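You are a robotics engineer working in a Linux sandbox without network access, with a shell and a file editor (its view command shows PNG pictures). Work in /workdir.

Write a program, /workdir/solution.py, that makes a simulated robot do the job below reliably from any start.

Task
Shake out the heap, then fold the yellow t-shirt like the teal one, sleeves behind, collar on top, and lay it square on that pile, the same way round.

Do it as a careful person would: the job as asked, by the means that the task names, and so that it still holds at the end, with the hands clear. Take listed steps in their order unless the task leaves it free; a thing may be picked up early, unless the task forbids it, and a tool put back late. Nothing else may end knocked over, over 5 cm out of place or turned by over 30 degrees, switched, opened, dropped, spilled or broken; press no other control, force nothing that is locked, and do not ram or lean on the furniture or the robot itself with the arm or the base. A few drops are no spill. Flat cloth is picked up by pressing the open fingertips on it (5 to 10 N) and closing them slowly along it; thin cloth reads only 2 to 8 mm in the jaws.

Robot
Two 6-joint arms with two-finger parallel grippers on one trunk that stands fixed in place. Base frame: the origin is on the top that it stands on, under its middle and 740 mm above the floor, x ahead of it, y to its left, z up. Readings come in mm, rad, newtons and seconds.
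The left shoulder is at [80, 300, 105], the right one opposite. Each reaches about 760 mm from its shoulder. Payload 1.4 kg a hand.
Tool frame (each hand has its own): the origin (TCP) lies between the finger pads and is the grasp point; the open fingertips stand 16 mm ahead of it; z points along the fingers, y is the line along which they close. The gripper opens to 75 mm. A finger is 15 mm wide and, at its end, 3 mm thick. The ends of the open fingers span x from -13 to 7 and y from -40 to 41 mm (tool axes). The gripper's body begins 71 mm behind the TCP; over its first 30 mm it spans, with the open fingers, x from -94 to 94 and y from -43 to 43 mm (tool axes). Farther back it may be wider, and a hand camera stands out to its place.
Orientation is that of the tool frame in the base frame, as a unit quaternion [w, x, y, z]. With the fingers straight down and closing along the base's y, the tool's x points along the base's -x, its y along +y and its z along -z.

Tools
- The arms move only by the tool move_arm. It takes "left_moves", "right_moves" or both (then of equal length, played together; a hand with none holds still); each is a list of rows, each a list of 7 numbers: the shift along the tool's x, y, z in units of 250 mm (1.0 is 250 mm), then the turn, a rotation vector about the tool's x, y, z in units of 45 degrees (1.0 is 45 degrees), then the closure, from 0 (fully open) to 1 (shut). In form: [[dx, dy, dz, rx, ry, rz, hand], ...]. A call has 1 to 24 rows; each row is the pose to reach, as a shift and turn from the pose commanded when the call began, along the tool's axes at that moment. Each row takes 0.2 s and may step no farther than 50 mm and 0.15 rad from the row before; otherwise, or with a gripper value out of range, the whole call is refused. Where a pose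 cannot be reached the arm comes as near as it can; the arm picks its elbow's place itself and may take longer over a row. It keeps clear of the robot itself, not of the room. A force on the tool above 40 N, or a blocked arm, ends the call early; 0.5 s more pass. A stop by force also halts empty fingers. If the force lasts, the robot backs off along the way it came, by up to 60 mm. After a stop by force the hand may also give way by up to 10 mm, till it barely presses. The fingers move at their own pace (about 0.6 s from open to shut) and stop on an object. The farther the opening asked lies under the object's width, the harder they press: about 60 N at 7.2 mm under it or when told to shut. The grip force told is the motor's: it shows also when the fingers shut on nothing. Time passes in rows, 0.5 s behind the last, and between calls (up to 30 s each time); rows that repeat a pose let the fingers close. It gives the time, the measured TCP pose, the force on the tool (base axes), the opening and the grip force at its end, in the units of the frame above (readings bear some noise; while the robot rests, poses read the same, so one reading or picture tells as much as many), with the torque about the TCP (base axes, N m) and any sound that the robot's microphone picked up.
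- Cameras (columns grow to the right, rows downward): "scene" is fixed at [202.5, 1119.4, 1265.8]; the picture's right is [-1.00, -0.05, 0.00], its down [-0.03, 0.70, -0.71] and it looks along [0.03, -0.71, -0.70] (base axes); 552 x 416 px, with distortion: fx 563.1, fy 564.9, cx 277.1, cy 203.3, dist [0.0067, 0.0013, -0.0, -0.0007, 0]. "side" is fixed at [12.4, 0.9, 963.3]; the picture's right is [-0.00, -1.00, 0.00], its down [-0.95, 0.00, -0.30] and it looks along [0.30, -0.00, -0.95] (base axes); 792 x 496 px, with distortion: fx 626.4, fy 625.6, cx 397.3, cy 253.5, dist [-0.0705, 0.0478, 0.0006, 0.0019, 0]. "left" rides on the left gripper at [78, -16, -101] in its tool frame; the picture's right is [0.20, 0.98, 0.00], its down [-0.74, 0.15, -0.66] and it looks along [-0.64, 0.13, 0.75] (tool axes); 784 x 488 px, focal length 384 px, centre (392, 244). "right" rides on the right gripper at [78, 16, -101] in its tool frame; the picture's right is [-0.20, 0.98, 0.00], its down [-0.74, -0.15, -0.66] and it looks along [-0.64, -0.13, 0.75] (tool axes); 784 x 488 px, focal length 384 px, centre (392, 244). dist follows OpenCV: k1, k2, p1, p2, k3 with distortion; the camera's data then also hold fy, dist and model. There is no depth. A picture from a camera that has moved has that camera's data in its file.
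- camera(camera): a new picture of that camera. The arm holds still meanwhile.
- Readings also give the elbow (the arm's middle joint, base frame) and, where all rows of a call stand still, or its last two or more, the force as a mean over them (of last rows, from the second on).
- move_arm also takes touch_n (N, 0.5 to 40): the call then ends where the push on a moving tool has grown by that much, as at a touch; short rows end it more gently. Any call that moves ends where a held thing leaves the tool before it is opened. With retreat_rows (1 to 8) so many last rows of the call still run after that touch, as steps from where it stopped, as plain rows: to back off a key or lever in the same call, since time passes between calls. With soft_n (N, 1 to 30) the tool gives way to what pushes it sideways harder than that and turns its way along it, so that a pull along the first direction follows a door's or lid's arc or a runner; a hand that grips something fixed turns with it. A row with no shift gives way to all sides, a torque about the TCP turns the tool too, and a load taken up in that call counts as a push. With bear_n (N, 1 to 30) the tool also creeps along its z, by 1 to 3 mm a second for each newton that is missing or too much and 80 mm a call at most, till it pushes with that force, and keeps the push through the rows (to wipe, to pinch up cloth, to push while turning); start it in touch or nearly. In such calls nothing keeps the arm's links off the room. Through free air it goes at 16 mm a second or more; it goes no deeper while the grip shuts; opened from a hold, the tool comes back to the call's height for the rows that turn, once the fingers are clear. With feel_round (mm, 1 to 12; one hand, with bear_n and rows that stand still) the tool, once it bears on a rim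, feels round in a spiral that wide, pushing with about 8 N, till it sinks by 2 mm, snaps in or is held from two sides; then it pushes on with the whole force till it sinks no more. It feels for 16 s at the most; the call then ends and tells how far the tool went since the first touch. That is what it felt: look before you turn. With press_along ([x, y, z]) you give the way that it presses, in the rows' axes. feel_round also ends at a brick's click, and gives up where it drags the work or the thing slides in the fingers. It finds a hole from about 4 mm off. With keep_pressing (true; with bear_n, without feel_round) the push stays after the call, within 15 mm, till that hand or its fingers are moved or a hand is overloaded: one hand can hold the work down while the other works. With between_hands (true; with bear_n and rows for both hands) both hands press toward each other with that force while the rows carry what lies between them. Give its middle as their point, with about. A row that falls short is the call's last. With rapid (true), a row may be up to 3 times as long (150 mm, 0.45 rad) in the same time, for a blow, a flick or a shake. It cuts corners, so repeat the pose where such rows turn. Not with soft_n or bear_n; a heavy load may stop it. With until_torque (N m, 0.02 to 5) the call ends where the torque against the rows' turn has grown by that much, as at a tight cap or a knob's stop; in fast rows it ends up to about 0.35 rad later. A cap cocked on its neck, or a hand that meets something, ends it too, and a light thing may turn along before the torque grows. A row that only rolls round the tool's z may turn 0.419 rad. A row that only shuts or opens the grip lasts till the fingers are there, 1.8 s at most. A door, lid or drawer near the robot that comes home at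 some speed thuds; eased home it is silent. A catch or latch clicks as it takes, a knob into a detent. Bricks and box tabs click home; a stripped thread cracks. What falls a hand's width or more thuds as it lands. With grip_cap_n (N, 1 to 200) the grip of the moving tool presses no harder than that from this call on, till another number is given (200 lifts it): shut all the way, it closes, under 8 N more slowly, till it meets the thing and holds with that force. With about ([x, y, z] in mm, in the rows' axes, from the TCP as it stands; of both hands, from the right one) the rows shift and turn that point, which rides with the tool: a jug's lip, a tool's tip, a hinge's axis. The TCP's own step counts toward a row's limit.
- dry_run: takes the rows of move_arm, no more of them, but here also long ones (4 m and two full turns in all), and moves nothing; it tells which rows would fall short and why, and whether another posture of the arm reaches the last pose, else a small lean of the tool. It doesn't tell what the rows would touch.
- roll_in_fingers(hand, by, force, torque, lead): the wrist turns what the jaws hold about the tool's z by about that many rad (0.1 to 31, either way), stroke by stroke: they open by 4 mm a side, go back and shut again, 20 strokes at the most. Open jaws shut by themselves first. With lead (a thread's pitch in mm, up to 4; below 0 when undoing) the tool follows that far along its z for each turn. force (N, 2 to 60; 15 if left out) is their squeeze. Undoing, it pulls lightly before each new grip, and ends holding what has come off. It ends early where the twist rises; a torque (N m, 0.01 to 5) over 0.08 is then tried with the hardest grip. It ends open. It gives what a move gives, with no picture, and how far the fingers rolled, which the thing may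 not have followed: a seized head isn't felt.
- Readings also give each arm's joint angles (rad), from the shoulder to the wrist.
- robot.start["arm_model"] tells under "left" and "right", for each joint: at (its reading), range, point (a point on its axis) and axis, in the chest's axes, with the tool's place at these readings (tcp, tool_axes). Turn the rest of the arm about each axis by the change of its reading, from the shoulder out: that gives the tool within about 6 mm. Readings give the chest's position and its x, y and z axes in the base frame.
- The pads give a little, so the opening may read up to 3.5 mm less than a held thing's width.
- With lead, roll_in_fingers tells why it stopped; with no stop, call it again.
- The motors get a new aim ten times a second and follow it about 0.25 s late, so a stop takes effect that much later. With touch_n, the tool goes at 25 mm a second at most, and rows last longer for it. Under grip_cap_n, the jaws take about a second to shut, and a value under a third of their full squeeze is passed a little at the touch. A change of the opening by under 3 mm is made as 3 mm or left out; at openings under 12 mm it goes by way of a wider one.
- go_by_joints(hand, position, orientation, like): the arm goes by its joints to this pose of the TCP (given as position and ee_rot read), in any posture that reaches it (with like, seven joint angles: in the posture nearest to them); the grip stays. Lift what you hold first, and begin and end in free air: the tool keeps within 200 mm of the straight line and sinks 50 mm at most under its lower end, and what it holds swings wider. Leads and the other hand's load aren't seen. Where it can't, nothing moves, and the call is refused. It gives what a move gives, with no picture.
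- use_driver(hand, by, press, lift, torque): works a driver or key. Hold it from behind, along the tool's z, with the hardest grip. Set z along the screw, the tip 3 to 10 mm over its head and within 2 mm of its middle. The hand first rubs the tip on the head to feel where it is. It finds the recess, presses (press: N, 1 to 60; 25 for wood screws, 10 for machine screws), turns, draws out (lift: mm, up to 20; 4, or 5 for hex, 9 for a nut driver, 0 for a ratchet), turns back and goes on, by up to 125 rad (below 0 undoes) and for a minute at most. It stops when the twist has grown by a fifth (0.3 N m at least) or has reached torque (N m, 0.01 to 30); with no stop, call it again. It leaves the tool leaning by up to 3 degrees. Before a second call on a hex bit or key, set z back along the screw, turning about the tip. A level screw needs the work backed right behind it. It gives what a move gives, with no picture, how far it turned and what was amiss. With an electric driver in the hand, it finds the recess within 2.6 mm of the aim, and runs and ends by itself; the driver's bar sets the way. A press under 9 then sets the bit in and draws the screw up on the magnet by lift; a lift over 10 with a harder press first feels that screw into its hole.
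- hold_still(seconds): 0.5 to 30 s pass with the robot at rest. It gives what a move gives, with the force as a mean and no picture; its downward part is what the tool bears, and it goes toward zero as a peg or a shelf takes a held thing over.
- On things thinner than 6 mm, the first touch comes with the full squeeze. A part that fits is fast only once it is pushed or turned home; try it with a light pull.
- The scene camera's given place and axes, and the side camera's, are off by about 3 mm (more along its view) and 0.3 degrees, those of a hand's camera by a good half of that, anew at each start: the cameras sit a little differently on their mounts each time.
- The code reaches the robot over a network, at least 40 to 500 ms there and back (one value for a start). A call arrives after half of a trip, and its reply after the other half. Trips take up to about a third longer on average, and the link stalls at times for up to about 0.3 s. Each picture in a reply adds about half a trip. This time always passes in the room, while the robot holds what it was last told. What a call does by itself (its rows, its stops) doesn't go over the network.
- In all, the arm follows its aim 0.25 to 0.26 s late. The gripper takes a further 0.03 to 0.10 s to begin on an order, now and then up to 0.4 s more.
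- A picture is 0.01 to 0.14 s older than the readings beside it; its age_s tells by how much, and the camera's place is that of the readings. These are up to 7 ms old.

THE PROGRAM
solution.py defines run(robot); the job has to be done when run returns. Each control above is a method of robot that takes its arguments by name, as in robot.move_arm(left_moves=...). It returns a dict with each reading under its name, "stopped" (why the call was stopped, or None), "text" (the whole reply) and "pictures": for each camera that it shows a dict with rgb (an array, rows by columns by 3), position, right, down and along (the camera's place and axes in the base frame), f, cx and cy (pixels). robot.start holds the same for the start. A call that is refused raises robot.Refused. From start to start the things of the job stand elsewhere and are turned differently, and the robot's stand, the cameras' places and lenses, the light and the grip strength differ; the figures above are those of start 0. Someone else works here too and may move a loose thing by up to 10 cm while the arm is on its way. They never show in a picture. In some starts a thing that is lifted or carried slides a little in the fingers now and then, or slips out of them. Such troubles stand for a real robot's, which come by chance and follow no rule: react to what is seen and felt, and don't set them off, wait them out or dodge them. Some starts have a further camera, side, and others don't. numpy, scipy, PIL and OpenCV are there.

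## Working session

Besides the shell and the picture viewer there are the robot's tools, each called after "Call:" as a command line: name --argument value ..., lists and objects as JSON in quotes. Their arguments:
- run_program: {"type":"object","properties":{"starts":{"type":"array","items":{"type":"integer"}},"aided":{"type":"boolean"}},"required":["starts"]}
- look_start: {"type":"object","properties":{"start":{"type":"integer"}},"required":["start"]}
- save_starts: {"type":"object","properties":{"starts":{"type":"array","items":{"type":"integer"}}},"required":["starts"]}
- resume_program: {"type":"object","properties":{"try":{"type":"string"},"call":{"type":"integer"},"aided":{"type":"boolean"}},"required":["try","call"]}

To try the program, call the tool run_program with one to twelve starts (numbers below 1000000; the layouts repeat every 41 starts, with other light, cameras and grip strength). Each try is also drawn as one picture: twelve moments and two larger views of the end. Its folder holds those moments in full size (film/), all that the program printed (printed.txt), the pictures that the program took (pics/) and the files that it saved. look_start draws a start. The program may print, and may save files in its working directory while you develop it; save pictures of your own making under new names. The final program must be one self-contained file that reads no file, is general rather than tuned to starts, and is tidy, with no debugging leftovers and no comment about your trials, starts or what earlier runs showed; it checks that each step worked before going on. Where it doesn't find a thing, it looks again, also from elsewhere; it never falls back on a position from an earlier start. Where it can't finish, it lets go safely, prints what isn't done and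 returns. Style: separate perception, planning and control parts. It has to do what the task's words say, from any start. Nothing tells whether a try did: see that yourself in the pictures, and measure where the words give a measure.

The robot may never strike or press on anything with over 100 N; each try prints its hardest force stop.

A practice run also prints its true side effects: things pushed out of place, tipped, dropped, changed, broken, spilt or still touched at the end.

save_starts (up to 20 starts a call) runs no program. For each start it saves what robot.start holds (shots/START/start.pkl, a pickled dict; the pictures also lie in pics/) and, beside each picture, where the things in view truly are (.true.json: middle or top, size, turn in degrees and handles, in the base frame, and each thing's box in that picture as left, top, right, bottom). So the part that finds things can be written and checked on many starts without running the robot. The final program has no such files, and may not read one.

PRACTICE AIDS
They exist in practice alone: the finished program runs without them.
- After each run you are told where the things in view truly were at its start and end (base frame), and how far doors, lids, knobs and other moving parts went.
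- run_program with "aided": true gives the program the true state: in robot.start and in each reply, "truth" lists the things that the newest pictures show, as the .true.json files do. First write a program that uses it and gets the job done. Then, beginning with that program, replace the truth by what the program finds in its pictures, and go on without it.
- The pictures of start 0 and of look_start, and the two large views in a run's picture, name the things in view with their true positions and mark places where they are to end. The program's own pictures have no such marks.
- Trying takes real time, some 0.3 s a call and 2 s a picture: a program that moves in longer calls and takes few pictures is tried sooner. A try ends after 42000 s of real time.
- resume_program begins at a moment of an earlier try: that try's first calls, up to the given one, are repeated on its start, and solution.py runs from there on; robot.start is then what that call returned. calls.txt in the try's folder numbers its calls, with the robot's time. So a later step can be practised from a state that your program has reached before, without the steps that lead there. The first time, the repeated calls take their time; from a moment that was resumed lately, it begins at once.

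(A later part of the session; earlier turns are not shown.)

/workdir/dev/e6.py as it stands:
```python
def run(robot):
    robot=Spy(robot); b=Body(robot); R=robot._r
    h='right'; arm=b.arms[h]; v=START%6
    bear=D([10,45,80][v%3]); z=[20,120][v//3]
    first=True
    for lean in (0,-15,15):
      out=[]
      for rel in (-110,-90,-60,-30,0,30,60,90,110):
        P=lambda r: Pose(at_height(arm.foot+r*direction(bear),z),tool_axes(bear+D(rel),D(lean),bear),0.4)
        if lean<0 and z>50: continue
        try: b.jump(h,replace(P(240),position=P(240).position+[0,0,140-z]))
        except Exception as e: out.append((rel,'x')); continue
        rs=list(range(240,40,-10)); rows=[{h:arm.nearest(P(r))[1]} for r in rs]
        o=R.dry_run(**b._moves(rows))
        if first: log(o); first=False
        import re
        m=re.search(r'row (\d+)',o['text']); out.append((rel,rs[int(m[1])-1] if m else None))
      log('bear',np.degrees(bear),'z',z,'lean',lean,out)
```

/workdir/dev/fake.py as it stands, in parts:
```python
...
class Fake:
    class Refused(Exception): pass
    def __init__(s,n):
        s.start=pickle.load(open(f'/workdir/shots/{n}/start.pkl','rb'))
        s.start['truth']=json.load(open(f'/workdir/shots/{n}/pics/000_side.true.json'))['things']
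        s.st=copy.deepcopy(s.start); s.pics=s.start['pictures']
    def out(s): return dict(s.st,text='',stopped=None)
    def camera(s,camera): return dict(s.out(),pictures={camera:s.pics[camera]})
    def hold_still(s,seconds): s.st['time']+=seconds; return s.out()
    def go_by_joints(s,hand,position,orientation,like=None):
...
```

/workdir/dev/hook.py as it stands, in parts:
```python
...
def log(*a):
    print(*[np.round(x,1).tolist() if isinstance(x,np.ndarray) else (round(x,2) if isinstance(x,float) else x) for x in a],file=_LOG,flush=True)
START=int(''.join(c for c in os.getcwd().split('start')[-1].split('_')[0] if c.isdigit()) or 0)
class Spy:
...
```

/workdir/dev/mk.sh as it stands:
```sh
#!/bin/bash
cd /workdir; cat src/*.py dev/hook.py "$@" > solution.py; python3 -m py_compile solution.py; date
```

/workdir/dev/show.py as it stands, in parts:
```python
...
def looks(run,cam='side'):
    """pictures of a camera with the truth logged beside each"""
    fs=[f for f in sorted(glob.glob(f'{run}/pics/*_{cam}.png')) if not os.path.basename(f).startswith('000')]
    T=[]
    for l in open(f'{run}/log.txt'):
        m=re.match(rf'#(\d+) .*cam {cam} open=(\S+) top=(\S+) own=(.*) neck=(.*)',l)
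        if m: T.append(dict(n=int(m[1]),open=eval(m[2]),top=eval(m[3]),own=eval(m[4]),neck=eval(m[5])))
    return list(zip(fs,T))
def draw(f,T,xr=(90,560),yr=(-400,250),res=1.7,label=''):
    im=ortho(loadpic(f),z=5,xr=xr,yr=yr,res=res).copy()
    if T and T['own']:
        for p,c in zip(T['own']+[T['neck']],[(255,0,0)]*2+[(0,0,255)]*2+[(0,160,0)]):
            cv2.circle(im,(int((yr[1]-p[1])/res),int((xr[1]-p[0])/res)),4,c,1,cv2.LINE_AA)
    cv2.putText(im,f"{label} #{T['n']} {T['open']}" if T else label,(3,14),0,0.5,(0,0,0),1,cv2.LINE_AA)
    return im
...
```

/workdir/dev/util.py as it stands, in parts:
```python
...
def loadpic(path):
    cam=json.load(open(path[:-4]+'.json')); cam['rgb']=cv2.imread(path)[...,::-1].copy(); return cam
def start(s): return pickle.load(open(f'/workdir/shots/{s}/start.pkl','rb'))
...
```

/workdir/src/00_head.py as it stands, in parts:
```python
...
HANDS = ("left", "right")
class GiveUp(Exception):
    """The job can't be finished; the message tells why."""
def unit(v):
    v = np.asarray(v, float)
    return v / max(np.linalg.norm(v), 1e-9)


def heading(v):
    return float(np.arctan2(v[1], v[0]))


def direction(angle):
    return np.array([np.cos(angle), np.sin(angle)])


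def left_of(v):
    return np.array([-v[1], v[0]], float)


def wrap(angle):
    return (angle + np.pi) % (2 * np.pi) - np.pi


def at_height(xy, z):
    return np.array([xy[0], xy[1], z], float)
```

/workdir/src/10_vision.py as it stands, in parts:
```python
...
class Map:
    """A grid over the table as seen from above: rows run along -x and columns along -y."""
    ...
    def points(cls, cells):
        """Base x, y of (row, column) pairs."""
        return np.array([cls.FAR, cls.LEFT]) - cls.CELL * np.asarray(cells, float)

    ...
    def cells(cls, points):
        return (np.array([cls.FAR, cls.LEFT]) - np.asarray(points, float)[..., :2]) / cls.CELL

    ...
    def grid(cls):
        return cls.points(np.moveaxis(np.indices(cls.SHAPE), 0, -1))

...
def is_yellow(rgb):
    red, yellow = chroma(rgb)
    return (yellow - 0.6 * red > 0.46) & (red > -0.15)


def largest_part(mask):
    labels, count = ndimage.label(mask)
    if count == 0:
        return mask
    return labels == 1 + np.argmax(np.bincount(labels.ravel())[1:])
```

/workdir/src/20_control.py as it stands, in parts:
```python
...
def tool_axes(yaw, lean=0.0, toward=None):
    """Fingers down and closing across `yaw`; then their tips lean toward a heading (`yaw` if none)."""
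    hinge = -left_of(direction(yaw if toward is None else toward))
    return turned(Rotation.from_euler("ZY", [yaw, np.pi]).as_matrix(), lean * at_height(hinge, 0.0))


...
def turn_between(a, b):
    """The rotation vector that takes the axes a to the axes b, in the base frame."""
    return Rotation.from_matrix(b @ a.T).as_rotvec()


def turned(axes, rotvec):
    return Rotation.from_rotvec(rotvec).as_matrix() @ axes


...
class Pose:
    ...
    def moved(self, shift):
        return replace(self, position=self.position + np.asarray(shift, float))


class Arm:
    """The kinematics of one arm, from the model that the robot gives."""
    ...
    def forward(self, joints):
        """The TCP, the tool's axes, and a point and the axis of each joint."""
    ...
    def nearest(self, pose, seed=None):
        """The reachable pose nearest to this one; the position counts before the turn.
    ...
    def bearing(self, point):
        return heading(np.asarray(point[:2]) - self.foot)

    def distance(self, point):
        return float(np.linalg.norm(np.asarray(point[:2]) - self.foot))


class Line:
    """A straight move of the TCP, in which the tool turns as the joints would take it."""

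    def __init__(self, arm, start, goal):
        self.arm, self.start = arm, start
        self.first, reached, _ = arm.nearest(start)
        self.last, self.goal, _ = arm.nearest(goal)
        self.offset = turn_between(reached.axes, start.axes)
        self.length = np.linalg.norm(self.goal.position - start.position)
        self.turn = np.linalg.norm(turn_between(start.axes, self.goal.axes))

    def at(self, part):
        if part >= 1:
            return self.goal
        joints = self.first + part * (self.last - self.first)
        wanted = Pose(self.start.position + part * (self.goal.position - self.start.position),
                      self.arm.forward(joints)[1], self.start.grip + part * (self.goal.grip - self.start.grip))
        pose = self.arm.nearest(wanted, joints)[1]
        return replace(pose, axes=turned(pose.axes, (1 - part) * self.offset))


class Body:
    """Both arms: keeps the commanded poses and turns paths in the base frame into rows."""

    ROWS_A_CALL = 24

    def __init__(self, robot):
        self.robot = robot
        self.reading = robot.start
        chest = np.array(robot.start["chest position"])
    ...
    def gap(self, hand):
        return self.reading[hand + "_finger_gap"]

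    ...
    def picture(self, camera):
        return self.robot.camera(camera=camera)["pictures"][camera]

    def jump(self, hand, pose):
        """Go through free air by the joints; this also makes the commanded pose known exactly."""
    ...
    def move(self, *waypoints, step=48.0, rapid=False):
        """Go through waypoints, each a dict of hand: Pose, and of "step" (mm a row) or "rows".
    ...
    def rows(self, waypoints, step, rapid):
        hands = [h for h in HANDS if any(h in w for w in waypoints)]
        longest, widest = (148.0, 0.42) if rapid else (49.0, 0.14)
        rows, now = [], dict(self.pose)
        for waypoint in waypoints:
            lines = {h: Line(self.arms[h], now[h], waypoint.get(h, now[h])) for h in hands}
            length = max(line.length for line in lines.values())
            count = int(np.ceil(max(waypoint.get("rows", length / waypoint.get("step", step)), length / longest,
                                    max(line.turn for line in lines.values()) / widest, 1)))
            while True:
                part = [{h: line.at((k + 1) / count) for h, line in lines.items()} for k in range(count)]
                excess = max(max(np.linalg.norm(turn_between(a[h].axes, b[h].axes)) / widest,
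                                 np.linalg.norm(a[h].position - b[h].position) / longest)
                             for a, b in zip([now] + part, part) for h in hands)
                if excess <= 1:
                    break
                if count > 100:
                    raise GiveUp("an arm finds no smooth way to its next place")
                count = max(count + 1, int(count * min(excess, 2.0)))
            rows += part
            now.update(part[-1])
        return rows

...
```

```bash
cd /workdir && echo "D=np.radians" >> dev/hook.py && python3 - <<'E'
s=open('dev/fake.py').read()
s=s.replace("    def hold_still","    def dry_run(s,**kw): return dict(text='all rows are reached',stopped=None)\n    def hold_still")
open('dev/fake.py','w').write(s)
s=open('dev/e6.py').read()
s=s.replace("v=START%6","pass").replace("    bear=D([10,45,80][v%3]); z=[20,120][v//3]\n","").replace("for lean in (0,-15,15):","for bear,z,lean in [(D(a),z,l) for a in (10,45,80) for z in (20,120) for l in (0,-15,15) if not (l<0 and z>50)]:").replace("140-z","170-z")
open('dev/e6.py','w').write(s)
E
dev/mk.sh dev/e6.py; python3 dev/fake.py 0 | tail -1 | cut -c1-200; cat >> dev/util.py <<'E'
def truth(s,name):
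    for cam in ('side','scene'):
        for t in json.load(open(f'/workdir/shots/{s}/pics/000_{cam}.true.json'))['things']:
            if name in t['name']: return t
E
python3 - <<'E'
import sys; sys.path.insert(0,'/workdir/dev')
from util import *
L=[]
for s in range(41):
    t=truth(s,'teal')
    c=np.array(t['centre'][:2]); a=np.radians(t['yaw']-90); u=np.array([np.cos(a),np.sin(a)]); w=np.array([-u[1],u[0]])
    f=np.array([60,300])
    L.append((s,*c,np.degrees(a),np.linalg.norm(c-114*u-f),np.linalg.norm(c+114*u-f),np.linalg.norm(c+95*w-f),np.linalg.norm(c-95*w-f),min((c+i*114*u-95*w)[1] for i in(1,-1))))
np.set_printoptions(suppress=True)
L=np.array(L); print('s x y ang r_near r_far r_left r_right ymin'); print(L.min(0).round(),L.max(0).round(),sep='\n'); print(L[np.argsort(L[:,4])[:7]].round()); print(np.sort(L[:,-1]).round())
E
```

```text
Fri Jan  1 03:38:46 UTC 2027

s x y ang r_near r_far r_left r_right ymin
[  0. 189. 313. -25.  87. 314. 217. 178. 186.]
[ 40. 351. 570.  31. 318. 445. 419. 326. 464.]
[[ 25. 260. 313.   7.  87. 314. 217. 227. 205.]
 [ 32. 277. 357.   6. 113. 337. 257. 230. 251.]
 [ 11. 283. 356.  18. 116. 344. 243. 255. 230.]
 [ 12. 285. 349.  19. 118. 344. 239. 259. 222.]
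 [  9. 284. 352.  29. 124. 341. 223. 272. 214.]
 [  7. 287. 424.  22. 146. 372. 286. 265. 293.]
 [  3. 259. 434.   6. 149. 345. 297. 213. 328.]]
[186. 194. 205. 214. 222. 230. 234. 247. 251. 258. 267. 272. 272. 275.
 286. 286. 293. 296. 314. 320. 324. 328. 334. 347. 362. 363. 364. 371.
 377. 392. 399. 401. 403. 409. 411. 412. 412. 418. 442. 446. 464.]
```

Call:
run_program --starts '[0]' --aided true

```text
start 0: the program ran to its end; ended at 163 s after 270 calls; force stops 0; side effects: none; picture: runs/011_start0/film.png
truly, at the start (base frame, mm): yellow t-shirt middle [327.0, -139.0, 32.0], its own corners (two of the hem, then the upper outer ends) [[406.0, -135.0, 1.0], [334.0, -144.0, 1.0], [278.0, -41.0, 1.0], [382.0, -216.0, 1.0]], the middle of its top edge [243.0, -117.0, 5.0], 21% lying open; folded teal t-shirt middle [245.0, 495.0, 31.0], turned 94.0 degrees; folded red t-shirt middle [244.0, 490.0, 10.0], turned 91.0 degrees
truly, at the end (base frame, mm): yellow t-shirt middle [327.0, -139.0, 32.0], its own corners (two of the hem, then the upper outer ends) [[406.0, -135.0, 1.0], [334.0, -144.0, 1.0], [278.0, -41.0, 1.0], [382.0, -216.0, 1.0]], the middle of its top edge [243.0, -117.0, 5.0], 21% lying open; folded teal t-shirt middle [245.0, 495.0, 31.0], turned 94.0 degrees; folded red t-shirt middle [244.0, 490.0, 10.0], turned 91.0 degrees
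```

```bash
cd /workdir && grep -v "^#" runs/011_start0/log.txt | cut -c1-900; grep "^#" runs/011_start0/log.txt | grep -v "F \[[-0-9, ]*\] *$" | head -5 | cut -c1-200
```

```text
{'stopped': None, 'text': "right hand would fall short: row 12, 13, 14, 15, 16, 17, 18, 19, 20 (row 12: the arm would meet the robot's body; short by 10.0 mm and 0.0 rad; no clear posture reaches the last pose from here)", 'right hand would fall short': "row 12, 13, 14, 15, 16, 17, 18, 19, 20 (row 12: the arm would meet the robot's body; short by 10.0 mm and 0.0 rad; no clear posture reaches the last pose from here)", 'truth': [{'name': 'yellow t-shirt', 'centre': [327.0, -139.0, 32.0], 'corners': [[279.0, -22.0, 8.0], [229.0, -95.0, 2.0], [398.0, -239.0, 4.0], [428.0, -190.0, 4.0]], 'top_z': 111.0, 'own_corners': [[406.0, -135.0, 1.0], [334.0, -144.0, 1.0], [278.0, -41.0, 1.0], [382.0, -216.0, 1.0]], 'lies_open': 0.21, 'neck': [243.0, -117.0, 5.0]}, {'name': 'folded teal t-shirt', 'centre': [245.0, 495.0, 31.0], 'size': [189.0, 229.0, 21.0], 'yaw': 94.0, 'tilt': 0, 'foot_top_z': [21.0, 
bear 10.0 z 20 lean 0 [(-110, 130), (-90, 120), (-60, 110), (-30, 100), (0, 160), (30, 150), (60, 110), (90, 120), (110, 130)]
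bear 10.0 z 20 lean -15 [(-110, 110), (-90, 110), (-60, 90), (-30, 60), (0, 130), (30, 120), (60, 90), (90, 100), (110, 110)]
bear 10.0 z 20 lean 15 [(-110, 130), (-90, 130), (-60, 120), (-30, 130), (0, 190), (30, 180), (60, 110), (90, 120), (110, 150)]
bear 10.0 z 120 lean 0 [(-110, 110), (-90, 100), (-60, 100), (-30, 80), (0, 70), (30, 80), (60, 100), (90, 100), (110, 100)]
bear 10.0 z 120 lean 15 [(-110, 120), (-90, 110), (-60, 100), (-30, 80), (0, 100), (30, 90), (60, 100), (90, 100), (110, 120)]
bear 45.0 z 20 lean 0 [(-110, 130), (-90, 120), (-60, 110), (-30, 100), (0, 160), (30, 150), (60, 130), (90, 140), (110, 160)]
bear 45.0 z 20 lean -15 [(-110, 120), (-90, 100), (-60, 90), (-30, 70), (0, 130), (30, 120), (60, 120), (90, 130), (110, 130)]
bear 45.0 z 20 lean 15 [(-110, 150), (-90, 130), (-60, 120), (-30, 130), (0, 190), (30, 180), (60, 150), (90, 160), (110, 190)]
bear 45.0 z 120 lean 0 [(-110, 110), (-90, 100), (-60, 100), (-30, 80), (0, 70), (30, 80), (60, 100), (90, 100), (110, 100)]
bear 45.0 z 120 lean 15 [(-110, 120), (-90, 110), (-60, 100), (-30, 80), (0, 100), (30, 90), (60, 100), (90, 100), (110, 120)]
bear 80.0 z 20 lean 0 [(-110, 160), (-90, 160), (-60, 140), (-30, 100), (0, 160), (30, 240), (60, 240), (90, 240), (110, 240)]
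bear 80.0 z 20 lean -15 [(-110, 150), (-90, 240), (-60, 140), (-30, 100), (0, 220), (30, 240), (60, 240), (90, 240), (110, 240)]
bear 80.0 z 20 lean 15 [(-110, 180), (-90, 180), (-60, 150), (-30, 130), (0, 190), (30, 240), (60, 170), (90, 240), (110, 240)]
bear 80.0 z 120 lean 0 [(-110, 110), (-90, 100), (-60, 100), (-30, 80), (0, 80), (30, 80), (60, 100), (90, 100), (110, 100)]
bear 80.0 z 120 lean 15 [(-110, 120), (-90, 110), (-60, 100), (-30, 80), (0, 100), (30, 90), (60, 100), (90, 100), (110, 120)]
```

```bash
cd /workdir && cat > dev/prim.py <<'E'
SIDE={'left':1,'right':-1}
X,Y=np.array([1.,0]),np.array([0.,1])
def park(b):
    P={h:Pose(np.array([190.,s*540,230]),tool_axes(s*D(62),D(30)),b.pose[h].grip) for h,s in SIDE.items()}
    b.move(P)
    for h in HANDS:
        if not b.exact[h]: b.jump(h,P[h])
def reach(b,h,pose):
    _,_,(e,s)=b.arms[h].nearest(pose); return e<1.5 and s<0.02
def grasp_axes(b,h,xy,line,later=(),lean0=0.):
    """line: heading of the jaws' plane; later: (xy, turn) pairs the hand goes through afterwards -> yaw, lean, dev"""
    arm=b.arms[h]; az=arm.bearing(xy); best=None; r=arm.distance(xy)
    for flip in (0,np.pi):
        y0=az+wrap(line+flip-az)
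        twist=max([0]+[abs(y0+t-arm.bearing(p))-D(108) for p,t in later])
        for dev in (0,15,-15,30,-30,45,-45,60,-60,75,-75):
            y=y0+D(dev)
            if abs(y-az)>D(108): continue
            if r<175 and -D(20)<(y-az)*-SIDE[h]<D(45): continue
            for lean in (0,10,20,28,35):
                cost=abs(dev)+0.5*lean+0.1*np.degrees(abs(y-az))+0.7*np.degrees(twist)
                if best and cost>=best[0]: break
                l=D(max(lean,lean0))*np.sign(np.cos(y-az))
                if all(reach(b,h,Pose(at_height(xy,z),tool_axes(y,l))) for z in (10,50)): best=(cost,y,l,y0); break
    return best and best[1:]
def upright(b,h,xyz,yaw,grip=1,lean=None):
    arm=b.arms[h]; az=arm.bearing(xyz); yaw=az+np.clip(yaw-az,-D(110),D(110))
    for l in ([lean] if lean is not None else range(0,105,5)):
        p=Pose(np.array(xyz,float),tool_axes(yaw,D(l),az),grip)
        if reach(b,h,p): break
    return p
def pinch(b,grabs,gap=44,floor=0.,high=110):
    """grabs: hand->(xy,yaw,lean)"""
    g=1-gap/75
    zs={h:14-0.028*b.arms[h].distance(v[0]) for h,v in grabs.items()}
    def W(z,g,rel=False,**kw): return dict({h:Pose(at_height(v[0],floor+z+(zs[h] if rel else 0)),tool_axes(v[1],v[2]),g) for h,v in grabs.items()},**kw)
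    ok=b.move(W(high,g)) and b.move(W(36,g),W(0,g,True,rows=2),W(-2,g+(1-g)*.3,True),W(0,g+(1-g)*.6,True),W(-2,1,True),W(0,1,True),W(3,1,True),W(6,1,True),W(28,1))
    log('gaps',{h:b.gap(h) for h in grabs})
    if not ok: raise GiveUp('pinch')
def let_go(b,away,gap=35,up=110):
    g=1-gap/75
    W=lambda k,z,**kw: dict({h:replace(b.pose[h].moved([*(np.array(a)*k),z]),grip=g) for h,a in away.items()},**kw)
    b.move(W(0,3,rows=2),W(0.5,12,rows=2),W(1,45),W(1,up))
def look(b,z=4.):
    park(b); pic=b.picture('side')
    rgb,seen=Map.draw(pic,z); m=is_yellow(rgb)&seen&(Map.grid()[...,0]<570)
    return ndimage.binary_fill_holes(largest_part(m))
def inward(m,p,r=35):
    P=Map.points(np.argwhere(m)); q=P[np.linalg.norm(P-p,axis=1)<r]
    return unit(q.mean(0)-p) if len(q) else unit(P.mean(0)-p)
def depth_in(m,p):
    c=Map.cells(p).round().astype(int); return float(ndimage.distance_transform_edt(m)[c[0],c[1]]*Map.CELL)
def must(ok,what):
    if not ok: raise GiveUp(what)
def hang_two(b,pts,ins,width,length,yc=-35.,xn=135.,shake=True,inset=22):
    """pts, ins: hand -> corner, direction into the cloth"""
    q={h:pts[h]+ins[h]*inset for h in HANDS}
    e=unit(q['left']-q['right']); flipped=(ins['left']+ins['right'])@left_of(e)>0
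    G={}; yaws={}
    for h,s in SIDE.items():
        a=wrap(2*(heading(ins[h])+np.pi/2-heading(e)))/2; y0=heading(e)+a
        t_hang=np.pi/2-y0; t_end=np.pi/2+(-a if flipped else a)-y0
        g=grasp_axes(b,h,q[h],y0,[((450,yc+s*width/2),t_hang),((xn,yc+s*width/2),t_end)]); must(g,'no grasp')
        G[h]=(q[h],g[0],g[1]); yaws[h]=(g[2]+t_hang,g[2]+t_end)
    log('hang',{h:np.round([*G[h][0],np.degrees(G[h][1]),np.degrees(G[h][2]),*np.degrees(yaws[h])]).tolist() for h in HANDS})
    pinch(b,G)
    def W(x,z,k=0,w=width,lean=None,**kw): return dict({h:upright(b,h,(x,yc+s*w/2,z),yaws[h][0]+k*(yaws[h][1]-yaws[h][0]),lean=lean) for h,s in SIDE.items()},**kw)
    H=length+40; x0=(q['left'][0]+q['right'][0])/2
    must(b.move(W(np.clip(x0-80,300,400),260,w=min(width,np.linalg.norm(q['left']-q['right']))-10),W(420,H,lean=88)),'lift')
    if shake: must(b.move(*[W(420+dx,H+dz,lean=88,rows=1) for dx,dz in ((50,-60),(-50,20),(50,-60),(-50,20),(0,0))],rapid=True),'shake')
    b.picture('scene')
    must(b.move(W(575,H-30),W(575,170),W(480,80,0.3),W(300,45,0.7),W(xn,28,1)),'lay')
    let_go(b,{h:(-12,s*8) for h,s in SIDE.items()})
def fold(b,grabs,n,end_z=32,rise=0.75,gap=44,lean0=0,turn=None,floor=0.,rows=10):
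    """grabs: hand -> (point, distance to go, jaw line); n: the way across"""
    G={}; turn=turn or {h:0 for h in grabs}
    for h,(p,d,line) in grabs.items():
        g=grasp_axes(b,h,p,line,[(p+n*d,turn[h])],lean0); must(g,'no grasp'); G[h]=(p,g[0],g[1],g[2])
    log('fold',{h:np.round([*G[h][0],np.degrees(G[h][1]),np.degrees(G[h][2]),grabs[h][1]]).tolist() for h in G})
    pinch(b,{h:g[:3] for h,g in G.items()},gap,floor)
    way=[]
    for f in np.linspace(0,1,rows+1)[1:]:
        w={}
        for h,(p,d,line) in grabs.items():
            a=np.pi*f; xyz=at_height(p+n*d*(1-np.cos(a))/2,26+f*(end_z-26)+rise*d/2*np.sin(a))
            yaw=G[h][1]+f*(G[h][3]+turn[h]-G[h][1])
            w[h]=Pose(xyz,tool_axes(yaw,D(lean0)*np.sign(np.cos(yaw-b.arms[h].bearing(xyz)))),1) if lean0 else upright(b,h,xyz,yaw)
        way.append(w)
    must(b.move(*way),'fold')
    let_go(b,{h:n*10 for h in grabs},gap=32)
def frame(T):
    H=[np.array(c[:2]) for c in T['own_corners'][:2]]; neck=np.array(T['neck'][:2])
    u=unit(neck-(H[0]+H[1])/2); return neck-424*u,u,left_of(u)
def edge_at(m,o,u,v,uu,s,w=8):
    P=Map.points(np.argwhere(m))-o; k=abs(P@u-uu)<w
    return s*np.percentile(s*(P[k]@v),99)
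def side_fold(b,m,o,u,v,s,two=True,half=92):
    far='left' if s*v[1]>0 else 'right'; near='right' if far=='left' else 'left'
    P=Map.points(np.argwhere(m))-o; u0=np.percentile((P@u)[(s*(P@v)>100)&(s*(P@v)<150)],0.5)
    eh=s*edge_at(m,o,u,v,u0+35,s); es=s*edge_at(m,o,u,v,305,s); log('edges',s,float(u0),float(eh),float(es))
    g=lambda uu,e: (o+u*uu+v*s*(e-16),2*(e-half)-32,heading(u))
    if u[0]<0: far,near=near,far
    if two: fold(b,{far:g(305,es),near:g(u0+24,eh)},-s*v)
    else:
        h='left' if s*v[1]>0 else 'right'
        fold(b,{h:g(305,es)},-s*v); look(b); fold(b,{h:g(u0+24,eh)},-s*v)
E
cat > dev/e7.py <<'E'
def run(robot):
    robot=Spy(robot); b=Body(robot)
    try: job(robot,b)
    except GiveUp as e: log('GIVEUP',e); print('giveup',e); let_go(b,{h:(0,0) for h in HANDS},up=50); look(b)
def job(robot,b):
    m=look(b); T=robot.truth
    C=[np.array(c[:2]) for c in T['own_corners']]; neck=np.array(T['neck'][:2])
    if START in (1,26,23):
        S=sorted(C[2:],key=lambda p:-p[1]); e=unit(S[0]-S[1]); u=-left_of(e)
        hang_two(b,{h:neck-26*u+s*137*e for h,s in SIDE.items()},{h:unit(-u-s*0.4*e) for h,s in SIDE.items()},255,400,shake=False,inset=16,xn=150,yc=-20)
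    else:
        H=sorted(C[:2],key=lambda p:-p[1]); e=unit(H[0]-H[1])
        hang_two(b,dict(zip(HANDS,H)),{h:unit(left_of(e)-s*e) for h,s in SIDE.items()},285,430,shake=False)
    m=look(b); o,u,v=frame(robot.truth)
    for s in (1,-1):
        side_fold(b,m,o,u,v,s); m=look(b)
E
dev/mk.sh dev/prim.py dev/e7.py; python3 - <<'E'
s=open('/workdir/dev/fake.py').read()
s=s.replace("    def __init__(s,n):\n","    def __init__(s,n,run=None,k=None):\n").replace("s.pics=s.start['pictures']\n","""s.pics=dict(s.start['pictures'])
        if run:
            sys.path.insert(0,'/workdir/dev'); from show import looks,loadpic
            f,T=[x for x in looks(glob.glob(f'/workdir/runs/{run}_start{n}*')[0]) if x[1]['n']==int(k)][0]; s.pics['side']=loadpic(f)
            for t in s.start['truth']:
                if 'yellow' in t['name']: t.update(own_corners=T['own'],neck=T['neck'])
""").replace("Fake(n)","Fake(n,*sys.argv[2:])")
open('/workdir/dev/fake.py','w').write(s)
E
python3 dev/fake.py 8 009 27 | grep -v "^#" ; python3 dev/fake.py 26 009 27 | grep -v "^#"; python3 dev/fake.py 36 009 34 | grep -v "^#"
```

```text
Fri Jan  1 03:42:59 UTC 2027
hang {'left': [309.0, -202.0, -113.0, 35.0, -90.0, -135.0], 'right': [268.0, -208.0, -38.0, 0.0, 90.0, 135.0]}
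gaps {'left': 4, 'right': 4}
edges 1 194.91 308.49 300.67
fold {'left': [349.0, 58.0, -10.0, 0.0, 385.0], 'right': [266.0, 81.0, -10.0, 0.0, 401.0]}
gaps {'left': 4, 'right': 4}
edges -1 229.09 47.2 17.42
fold {'right': [300.0, -224.0, -10.0, 0.0, -181.0], 'left': [243.0, -244.0, -40.0, 35.0, -122.0]}
gaps {'right': 4, 'left': 4}

hang {'left': [315.0, -151.0, -37.0, 20.0, -90.0, -112.0], 'right': [449.0, -377.0, -81.0, 0.0, -90.0, -68.0]}
gaps {'left': 4, 'right': 4}
edges 1 152.69 326.37 273.83
fold {'left': [345.0, 32.0, -10.0, 0.0, 332.0], 'right': [228.0, 106.0, -10.0, 0.0, 437.0]}
gaps {'left': 4, 'right': 4}
edges -1 167.5 97.04 44.01
fold {'right': [295.0, -250.0, -10.0, 0.0, -128.0], 'left': [174.0, -282.0, -55.0, 35.0, -22.0]}
gaps {'right': 4, 'left': 4}

giveup no grasp
GIVEUP no grasp
```

```bash
cd /workdir && sed -i "s/            for t in s.start\['truth'\]:/            for t in s.start['truth']+s.st['truth']:/" dev/fake.py; python3 dev/fake.py 8 009 27 | grep "^hang" ; python3 dev/fake.py 26 009 27 | grep "^hang"; python3 dev/fake.py 35 009 25 | grep "^hang";  sed "s/    if START in (1,26,23):/    if 1: pass\n    elif 0:/" solution.py > tmp/s2.py; cp solution.py tmp/keep.py; cp tmp/s2.py solution.py; python3 dev/fake.py 36 009 34 | grep -v "^#"; cp tmp/keep.py solution.py
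```

```text
hang {'left': [504.0, 43.0, -52.0, 20.0, -90.0, -135.0], 'right': [469.0, -243.0, 38.0, 0.0, 90.0, 135.0]}
hang {'left': [435.0, -63.0, -107.0, 28.0, -90.0, -112.0], 'right': [271.0, -268.0, 30.0, 0.0, 90.0, 112.0]}
hang {'left': [520.0, 12.0, -56.0, 28.0, -90.0, -135.0], 'right': [468.0, -267.0, 34.0, 0.0, 90.0, 135.0]}
edges 1 2.28 153.19 180.79
fold {'left': [396.0, 116.0, 7.0, 0.0, 146.0], 'right': [123.0, 56.0, 7.0, 0.0, 90.0]}
gaps {'left': 4, 'right': 4}
edges -1 0.37 134.62 232.99
fold {'right': [442.0, -263.0, 7.0, 0.0, 250.0], 'left': [151.0, -198.0, 22.0, -10.0, 53.0]}
gaps {'right': 4, 'left': 4}
```

Call:
resume_program --try "009_start8" --call 27 --aided true

```text
start 8: the program ran to its end; ended at 113 s after 22 calls; force stops 0; side effects: none; picture: runs/012_start8/film.png
truly, at the start (base frame, mm): yellow t-shirt middle [333.0, -221.0, 32.0], its own corners (two of the hem, then the upper outer ends) [[254.0, -225.0, 1.0], [326.0, -216.0, 1.0], [382.0, -319.0, 1.0], [278.0, -144.0, 1.0]], the middle of its top edge [417.0, -243.0, 5.0], 20% lying open; folded teal t-shirt middle [300.0, 417.0, 31.0], turned 68.0 degrees; folded red t-shirt middle [301.0, 409.0, 10.0], turned 66.0 degrees
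truly, at the end (base frame, mm): yellow t-shirt middle [335.0, -49.0, 7.0], its own corners (two of the hem, then the upper outer ends) [[113.0, 33.0, 31.0], [125.0, -161.0, 18.0], [438.0, -203.0, 18.0], [447.0, 28.0, 14.0]], the middle of its top edge [533.0, -17.0, 2.0], 70% lying open; folded teal t-shirt middle [300.0, 417.0, 31.0], turned 68.0 degrees; folded red t-shirt middle [301.0, 409.0, 10.0], turned 66.0 degrees
giveup fold
```

Call:
resume_program --try "009_start26" --call 27 --aided true

```text
start 26: the program ran to its end; ended at 91 s after 16 calls; force stops 0; side effects: none; picture: runs/013_start26/film.png
truly, at the start (base frame, mm): yellow t-shirt middle [333.0, -221.0, 32.0], its own corners (two of the hem, then the upper outer ends) [[254.0, -225.0, 1.0], [326.0, -216.0, 1.0], [382.0, -319.0, 1.0], [278.0, -144.0, 1.0]], the middle of its top edge [417.0, -243.0, 5.0], 20% lying open; folded teal t-shirt middle [335.0, 362.0, 31.0], turned 101.0 degrees; folded red t-shirt middle [336.0, 353.0, 10.0], turned 99.0 degrees
truly, at the end (base frame, mm): yellow t-shirt middle [404.0, -3.0, -7.0], its own corners (two of the hem, then the upper outer ends) [[550.0, 170.0, -86.0], [539.0, -127.0, -116.0], [371.0, -139.0, 17.0], [336.0, 150.0, 1.0]], the middle of its top edge [221.0, -24.0, 2.0], 70% lying open; folded teal t-shirt middle [335.0, 362.0, 31.0], turned 101.0 degrees; folded red t-shirt middle [336.0, 353.0, 10.0], turned 99.0 degrees
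giveup lay
```

```bash
cd /workdir; ls -ld --time-style=full-iso runs/01[2-9]*/ runs/01[2-9]*/log.txt runs/01[2-9]*/pics/000_side.png | cut -c30-
```

```text
 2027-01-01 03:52:24.100308954 +0000 runs/012_start8/
 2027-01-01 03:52:15.352308585 +0000 runs/012_start8/log.txt
 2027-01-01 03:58:38.272324736 +0000 runs/013_start26/
 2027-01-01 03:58:29.996324387 +0000 runs/013_start26/log.txtls: cannot access 'runs/01[2-9]*/pics/000_side.png': No such file or directory
```

```bash
cd /workdir && cut -c1-330 runs/012_start8/log.txt | grep -v go_by | tail -n +2; echo; cut -c1-330 runs/013_start26/log.txt | grep -v go_by | sed -n 5,14p; python3 dev/show.py '01[23]_*' 4 None 1.5
```

```text
#4 t=None cam side open=0.69 top=44.0 own=[[521, 57, 5], [483, -260, 10], [206, -284, 19], [219, 149, 1]] neck=[331, -73, 6]
hang {'left': [504.0, 43.0, -52.0, 20.0, -90.0, -135.0], 'right': [469.0, -243.0, 38.0, 0.0, 90.0, 135.0]}
#5 t=70.3 real 3 move_arm n=15 | l [504, 48, 116] gap 44.5 F [-5, 2, -2] | r [468, -246, 113] gap 45.6 F [-5, 0, -2] 
#6 t=73.5 real 13 move_arm n=11 | l [503, 40, 31] gap 3.7 F [-4, 1, 0] | r [468, -241, 28] gap 3.1 F [-3, -1, -1] 
gaps {'left': 3.7, 'right': 3.1}
#7 t=77.6 real 29 move_arm n=16 | l [421, 107, 464] gap 3.7 F [1, -2, 4] | r [423, -175, 463] gap 3.1 F [0, 0, 1] 
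#8 t=None cam scene open=0.13 top=480.0 own=[[428, 102, 469], [430, -170, 456], [475, -220, 137], [473, 120, 127]] neck=[436, -27, 56]
#9 t=84.0 real 34 move_arm n=24 | l [137, 101, 31] gap 3.7 F [1, -2, 0] | r [137, -171, 29] gap 2.7 F [1, 1, 0] 
#10 t=86.4 real 11 move_arm n=7 | l [123, 116, 133] gap 35.0 F [0, 0, -2] | r [121, -187, 134] gap 35.4 F [1, 0, -2] 
#11 t=90.0 real 2 move_arm n=18 | l [144, 245, 169] gap 35.0 F [-6, -5, 1] | r [145, -300, 166] gap 35.4 F [0, -1, 1] stopped in row 12 (left hand): the arm was blocked (forearm on something outside); the commanded pose is now the measured one the left forearm leant on something, up to 46 N
#14 t=None cam side open=0.97 top=34.0 own=[[123, 101, 16], [137, -176, 18], [448, -215, 19], [447, 210, 10]] neck=[540, -30, -3]
edges 1 0.49 151.45 226.67
fold {'left': [417.0, 178.0, 1.0, 0.0, 237.0], 'right': [138.0, 98.0, 1.0, 0.0, 87.0]}
#15 t=98.7 real 2 move_arm n=14 | l [416, 181, 113] gap 43.9 F [-5, 1, -3] | r [141, 96, 111] gap 44.2 F [-1, -5, -1] 
#16 t=101.8 real 19 move_arm n=11 | l [416, 180, 25] gap 3.7 F [-2, 1, -2] | r [138, 96, 29] gap 3.7 F [-1, -2, 0] 
gaps {'left': 3.7, 'right': 3.7}
#17 t=104.3 real 20 move_arm n=10 | l [419, 9, 110] gap 3.7 F [-4, 4, -2] | r [139, 31, 54] gap 3.7 F [1, 2, 0]  left hand out of reach, approached as far as the arm can: row 7 (row 7: the arm would meet the other arm; short by 15.0 mm and 0.0 rad)
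GIVEUP fold
#18 t=106.4 real 12 move_arm n=6 | l [421, 7, 144] gap 35.4 F [0, 1, -1] | r [138, 26, 100] gap 34.3 F [-1, -1, 0] 
#19 t=109.9 real 3 move_arm n=13 | l [185, 531, 220] gap 35.4 F [0, -2, -3] | r [192, -535, 225] gap 34.3 F [0, 0, -1] 
#22 t=None cam side open=0.7 top=38.0 own=[[113, 33, 31], [125, -161, 18], [438, -203, 18], [447, 28, 14]] neck=[533, -17, 2]

#6 t=67.6 real 2 move_arm n=8 | l [433, -64, 111] gap 44.9 F [-5, 4, -2] | r [266, -268, 109] gap 44.9 F [-1, -2, 0] 
#7 t=70.7 real 15 move_arm n=11 | l [433, -64, 33] gap 2.7 F [-5, 3, -2] | r [268, -266, 24] gap 2.7 F [0, 1, -2] 
gaps {'left': 2.7, 'right': 2.7}
#8 t=75.2 real 30 move_arm n=18 | l [420, 104, 434] gap 2.5 F [1, -1, 2] | r [420, -144, 435] gap 2.7 F [0, 0, 2] 
#9 t=None cam scene open=0.14 top=467.0 own=[[354, 92, 70], [458, -132, 71], [412, -188, 347], [427, 153, 339]] neck=[425, -21, 447]
#10 t=80.4 real 30 move_arm n=22 | l [268, 104, 42] gap 2.5 F [3, -3, 0] | r [286, -146, 41] gap 2.7 F [2, 1, 0]  right hand out of reach, approached as far as the arm can: row 19 (row 19: the arm would meet the other arm; short by 21.0 mm and 0.017 rad)
GIVEUP lay
#11 t=82.4 real 12 move_arm n=6 | l [263, 110, 86] gap 35.5 F [-1, 1, -1] | r [282, -150, 87] gap 35.3 F [0, 0, -1] 
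#12 t=86.0 real 4 move_arm n=14 | l [214, 384, 180] gap 35.5 F [-1, -1, -2] | r [222, -399, 179] gap 35.3 F [-1, 2, -1] 
#13 t=88.4 real 1 move_arm n=8 | l [188, 537, 230] gap 35.5 F [-1, -2, -3] | r [190, -537, 229] gap 35.3 F [-1, 2, -2] 
```

View /workdir/tmp/a.png

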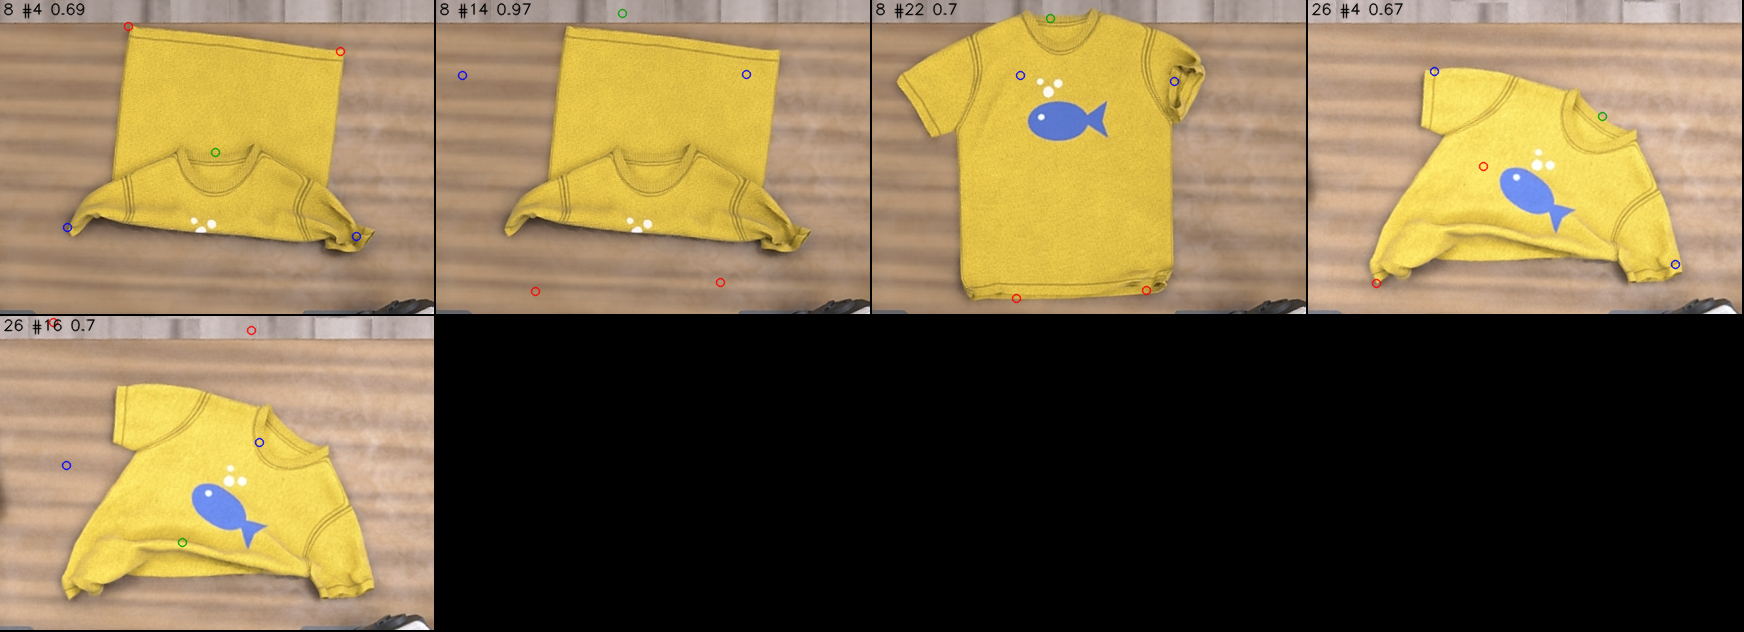

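```bash
cd /workdir && ls runs/012_start8/pics | head -20 | tr '\n' ' '; head -8 runs/012_start8/calls.txt | cut -c1-100; tail -3 runs/012_start8/calls.txt; cat > dev/lib.py <<'E'
import sys,os,glob; sys.path.insert(0,'/workdir/dev')
exec(''.join(open(f).read() for f in sorted(glob.glob('/workdir/src/*.py'))))
D=np.radians
E
python3 - <<'E'
exec(open('/workdir/dev/lib.py').read())
from util import start
st=start(8); arm=Arm(st['arm_model']['left'],np.array(st['chest position']))
for z in (20,130,230,350):
  for lean in (0,20):
    o=[]
    for r in (100,140,180,220,260):
        j,p,sh=arm.nearest(Pose(np.array([60.+r,300,z]),tool_axes(0,D(lean))))
        P=arm.forward(j)[2]; o.append((r,int(P[2][0]-60),int(P[2][2]),round(float(sh[1]),2)))
    print(z,lean,o)
E
```

```text
037_side.json 037_side.png 042_side.json 042_side.png 047_scene.json 047_scene.png 055_side.json 055_side.png 066_side.json 066_side.png 1 2.7 s move_arm
2 3.8 s go_by_joints
3 4.8 s go_by_joints
4 5.2 s camera
5 9.4 s move_arm
6 11.6 s move_arm
7 14.9 s move_arm
8 20.7 s move_arm
47 111.0 s go_by_joints
48 112.1 s go_by_joints
49 112.5 s camera
20 0 [(100, -94, 342, 0.0), (140, -47, 360, 0.0), (180, -4, 367, 0.0), (220, 36, 368, 0.0), (260, 74, 363, 0.0)]
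20 20 [(100, -193, 260, 0.0), (140, -148, 307, 0.0), (180, -100, 339, 0.0), (220, -53, 358, 0.0), (260, -9, 367, 0.0)]
130 0 [(100, -105, 336, 0.0), (140, -67, 353, 0.0), (180, -27, 364, 0.0), (220, 11, 368, 0.0), (260, 51, 366, 0.0)]
130 20 [(100, -176, 281, 0.0), (140, -145, 310, 0.0), (180, -110, 334, 0.0), (220, -72, 352, 0.0), (260, -32, 363, 0.0)]
230 0 [(100, -176, 278, 0.62), (140, -131, 320, 0.45), (180, -81, 348, 0.35), (220, -34, 363, 0.29), (260, 8, 368, 0.27)]
230 20 [(100, -183, 272, 0.28), (140, -132, 320, 0.11), (180, -81, 348, 0.0), (220, -47, 360, 0.0), (260, -10, 367, 0.0)]
350 0 [(100, -173, 281, 1.02), (140, -140, 313, 0.92), (180, -106, 336, 0.82), (220, -66, 354, 0.76), (260, -26, 364, 0.72)]
350 20 [(100, -177, 279, 0.67), (140, -144, 311, 0.56), (180, -106, 336, 0.47), (220, -66, 354, 0.41), (260, -26, 364, 0.37)]
```

View /workdir/runs/012_start8/film.png

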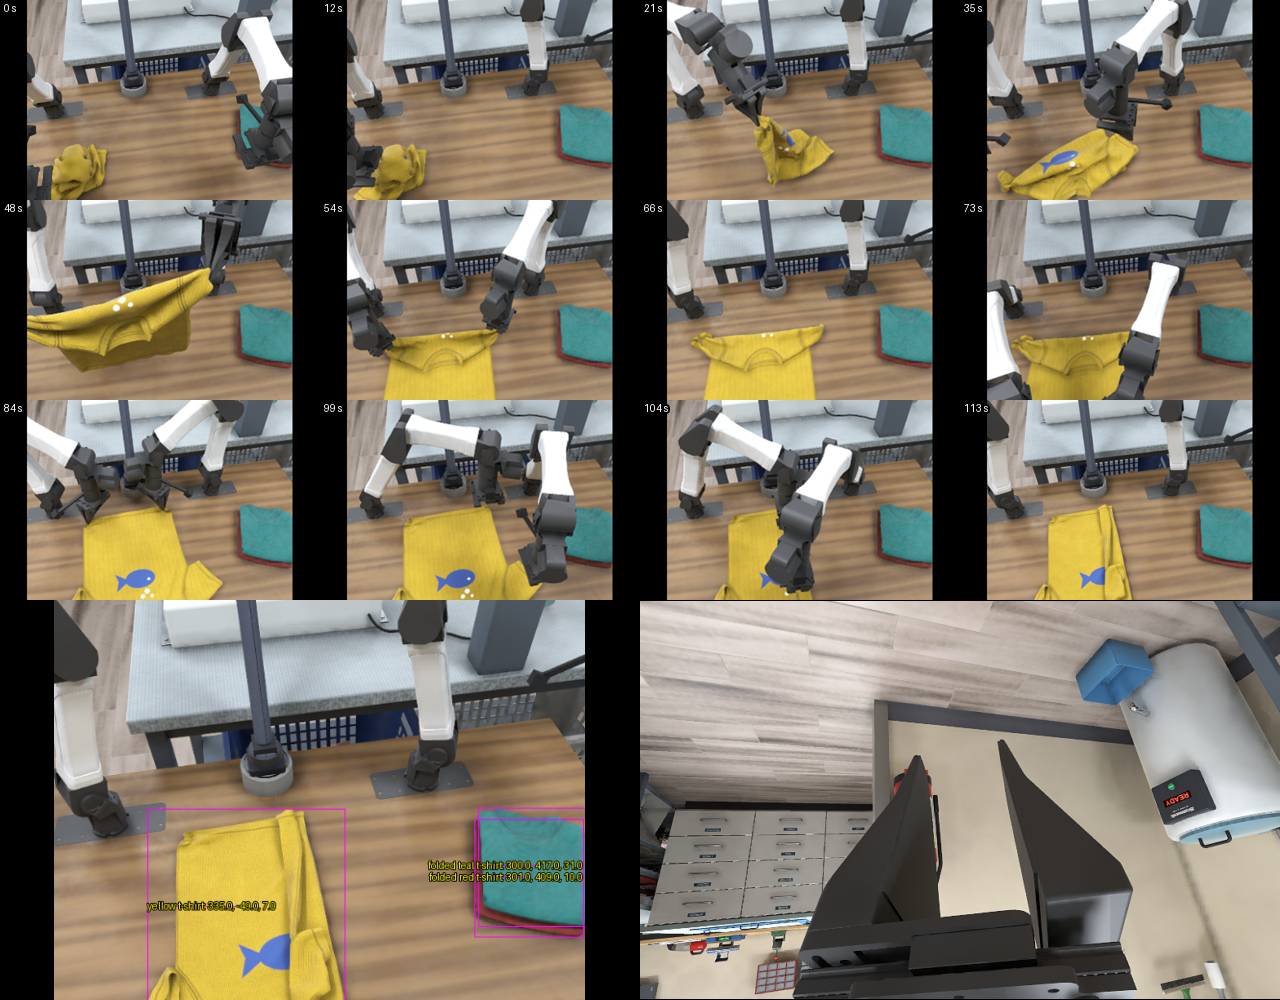

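```bash
cd /workdir && python3 - <<'E'
s=open('src/20_control.py').read()
old=s[s.index("class Line:"):s.index("class Body:")]
new='''class Line:
    """A move of the TCP, straight or swinging round the arm's foot; the tool turns as the joints would take it."""

    def __init__(self, arm, start, goal, swing=False):
        self.arm, self.start, self.swing = arm, start, swing
        self.first, reached, _ = arm.nearest(start)
        self.last, self.goal, _ = arm.nearest(goal)
        self.offset = turn_between(reached.axes, start.axes)
        self.length = np.linalg.norm(self.goal.position - start.position)
        self.turn = np.linalg.norm(turn_between(start.axes, self.goal.axes))

    def at(self, part):
        if part >= 1:
            return self.goal
        ends, weights = (self.start.position, self.goal.position), (1 - part, part)
        position = np.dot(weights, ends)
        if self.swing:
            distance = np.dot(weights, [self.arm.distance(end) for end in ends])
            position[:2] = self.arm.foot + distance * direction(np.dot(weights, [self.arm.bearing(end) for end in ends]))
        joints = np.dot(weights, (self.first, self.last))
        wanted = Pose(position, self.arm.forward(joints)[1], np.dot(weights, (self.start.grip, self.goal.grip)))
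        pose = self.arm.nearest(wanted, joints)[1]
        return replace(pose, axes=turned(pose.axes, (1 - part) * self.offset))


'''
s=s.replace(old,new).replace("waypoint.get(h, now[h])) for h in hands}",'waypoint.get(h, now[h]), waypoint.get("swing", False))\n                     for h in hands}')
open('src/20_control.py','w').write(s)
s=open('dev/show.py').read()
s=s.replace("    return list(zip(fs,T))","    return list(zip(fs[len(fs)-len(T):],T))")
open('dev/show.py','w').write(s)
s=open('dev/prim.py').read()
s=s.replace("    b.move(P)\n","    b.move(dict(P,swing=True))\n").replace("b.move(W(high,g))","b.move(W(high,g,swing=True))")
s=s[:s.index("def side_fold")]+'''def side_fold(b,m,o,u,v,s,order='sh',half=92):
    h='left' if s*v[1]>0 else 'right'
    for what in order:
        P=Map.points(np.argwhere(m))-o; U,V=P@u,s*(P@v)
        if what=='h':
            u0=np.percentile(U[(V>100)&(V<150)],0.5); uu=u0+24; e=s*edge_at(m,o,u,v,u0+35,s)
        elif what=='m': uu=215; e=s*edge_at(m,o,u,v,uu,s)
        else:
            k=U>240; e=np.percentile(V[k],99.9); uu=float(np.mean(U[k&(V>e-35)])); e=s*edge_at(m,o,u,v,uu,s)
        log('edge',what,s,float(uu),float(e))
        if e>half+22: fold(b,{h:(o+u*uu+v*s*(e-16),2*(e-half)-32,heading(u))},-s*v); m=look(b)
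    return m
def box(m,u):
    P=Map.points(np.argwhere(m)); v=left_of(u); U,V=P@u,P@v
    a,c=np.percentile(U,[1,99]),np.percentile(V,[1,99]); return u*a.mean()+v*c.mean(),np.ptp(a),np.ptp(c)
def pile_truth(robot):
    t=[t for t in robot.start['truth'] if 'teal' in t['name']][0]; return np.array(t['centre'][:2]),direction(D(t['yaw']-90))
def half_fold(b,m,o,u,v,which,h='right'):
    P=Map.points(np.argwhere(m))-o; U,V=P@u,P@v; vc=np.mean(np.percentile(V[U>300],[1,99])); k=abs(V-vc)<25
    u0,u1=np.percentile(U[k],[0.3,99.7]); log('strip',float(u0),float(u1),float(vc))
    if which=='collar': fold(b,{h:(o+u*(u1-30)+v*vc,u1-u0-52,heading(v))},-u,end_z=44,rise=0.55,gap=36,rows=14)
    else: fold(b,{h:(o+u*(u0+20)+v*vc,u1-u0-42,heading(v))},u,end_z=44,rise=0.55,rows=14)
def drag_on(b,m,u,pc,pu,z=95):
    c,L,W=box(m,u); v=left_of(u); pv=left_of(pu); log('packet',c,float(L),float(W))
    p=c+v*(W/2-16); g=grasp_axes(b,'left',p,heading(u)); pinch(b,{'left':(p,g[0],g[1])},gap=50,floor=3)
    turn=wrap(heading(pu)-heading(u)); end=pc+pv*(W/2-16)
    P=lambda xy,z,k,**kw: dict(left=upright(b,'left',at_height(xy,z),g[0]+k*turn),**kw)
    a=end-pv*260; a[0]=max(a[0],240)
    must(b.move(P((p+a)/2+[20,0],z-20,0.5,step=25),P(a,z,1,step=25),P(end-pv*120,z+15,1,step=25),P(end-pv*30,z,1,step=25),P(end,72,1,step=15)),'drag')
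    let_go(b,{'left':pv*14},gap=50,up=70)
'''
open('dev/prim.py','w').write(s)
E
cat > dev/e8.py <<'E'
def run(robot):
    robot=Spy(robot); b=Body(robot)
    try: job(robot,b)
    except GiveUp as e: log('GIVEUP',e); print('giveup',e); let_go(b,{h:(0,0) for h in HANDS},up=50); look(b)
def job(robot,b):
    m=look(b); o,u,v=frame(robot.truth)
    m=side_fold(b,m,o,u,v,1,'sh'); m=side_fold(b,m,o,u,v,-1,'hs')
    half_fold(b,m,o,u,v,'collar'); m=look(b,12)
    drag_on(b,m,u,*pile_truth(robot))
    b.move({'left':Pose(np.array([300,60,200.]),tool_axes(D(-45),D(30)),0.3),'swing':True}); b.picture('side')
E
dev/mk.sh dev/prim.py dev/e8.py;  python3 dev/fake.py 8 012 14 | grep -v "^#"
```

```text
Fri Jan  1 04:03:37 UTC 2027
edge s 1 317.12 235.48
fold {'left': [429.0, 187.0, 1.0, 0.0, 255.0]}
gaps {'left': 4}
edge h 1 24.49 151.45
fold {'left': [138.0, 98.0, 1.0, 0.0, 87.0]}
gaps {'left': 4}
edge h -1 28.05 159.86
fold {'right': [147.0, -181.0, 1.0, 0.0, 104.0]}
gaps {'right': 4}
edge s -1 325.48 210.15
fold {'right': [445.0, -226.0, 1.0, 0.0, 204.0]}
gaps {'right': 4}
strip -2.49 418.73 12.45
fold {'right': [505.0, -18.0, 91.0, 28.0, 369.0]}
gaps {'right': 4}
packet [322.4, -21.9] 405.96 398.93
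gaps {'left': 4}
```

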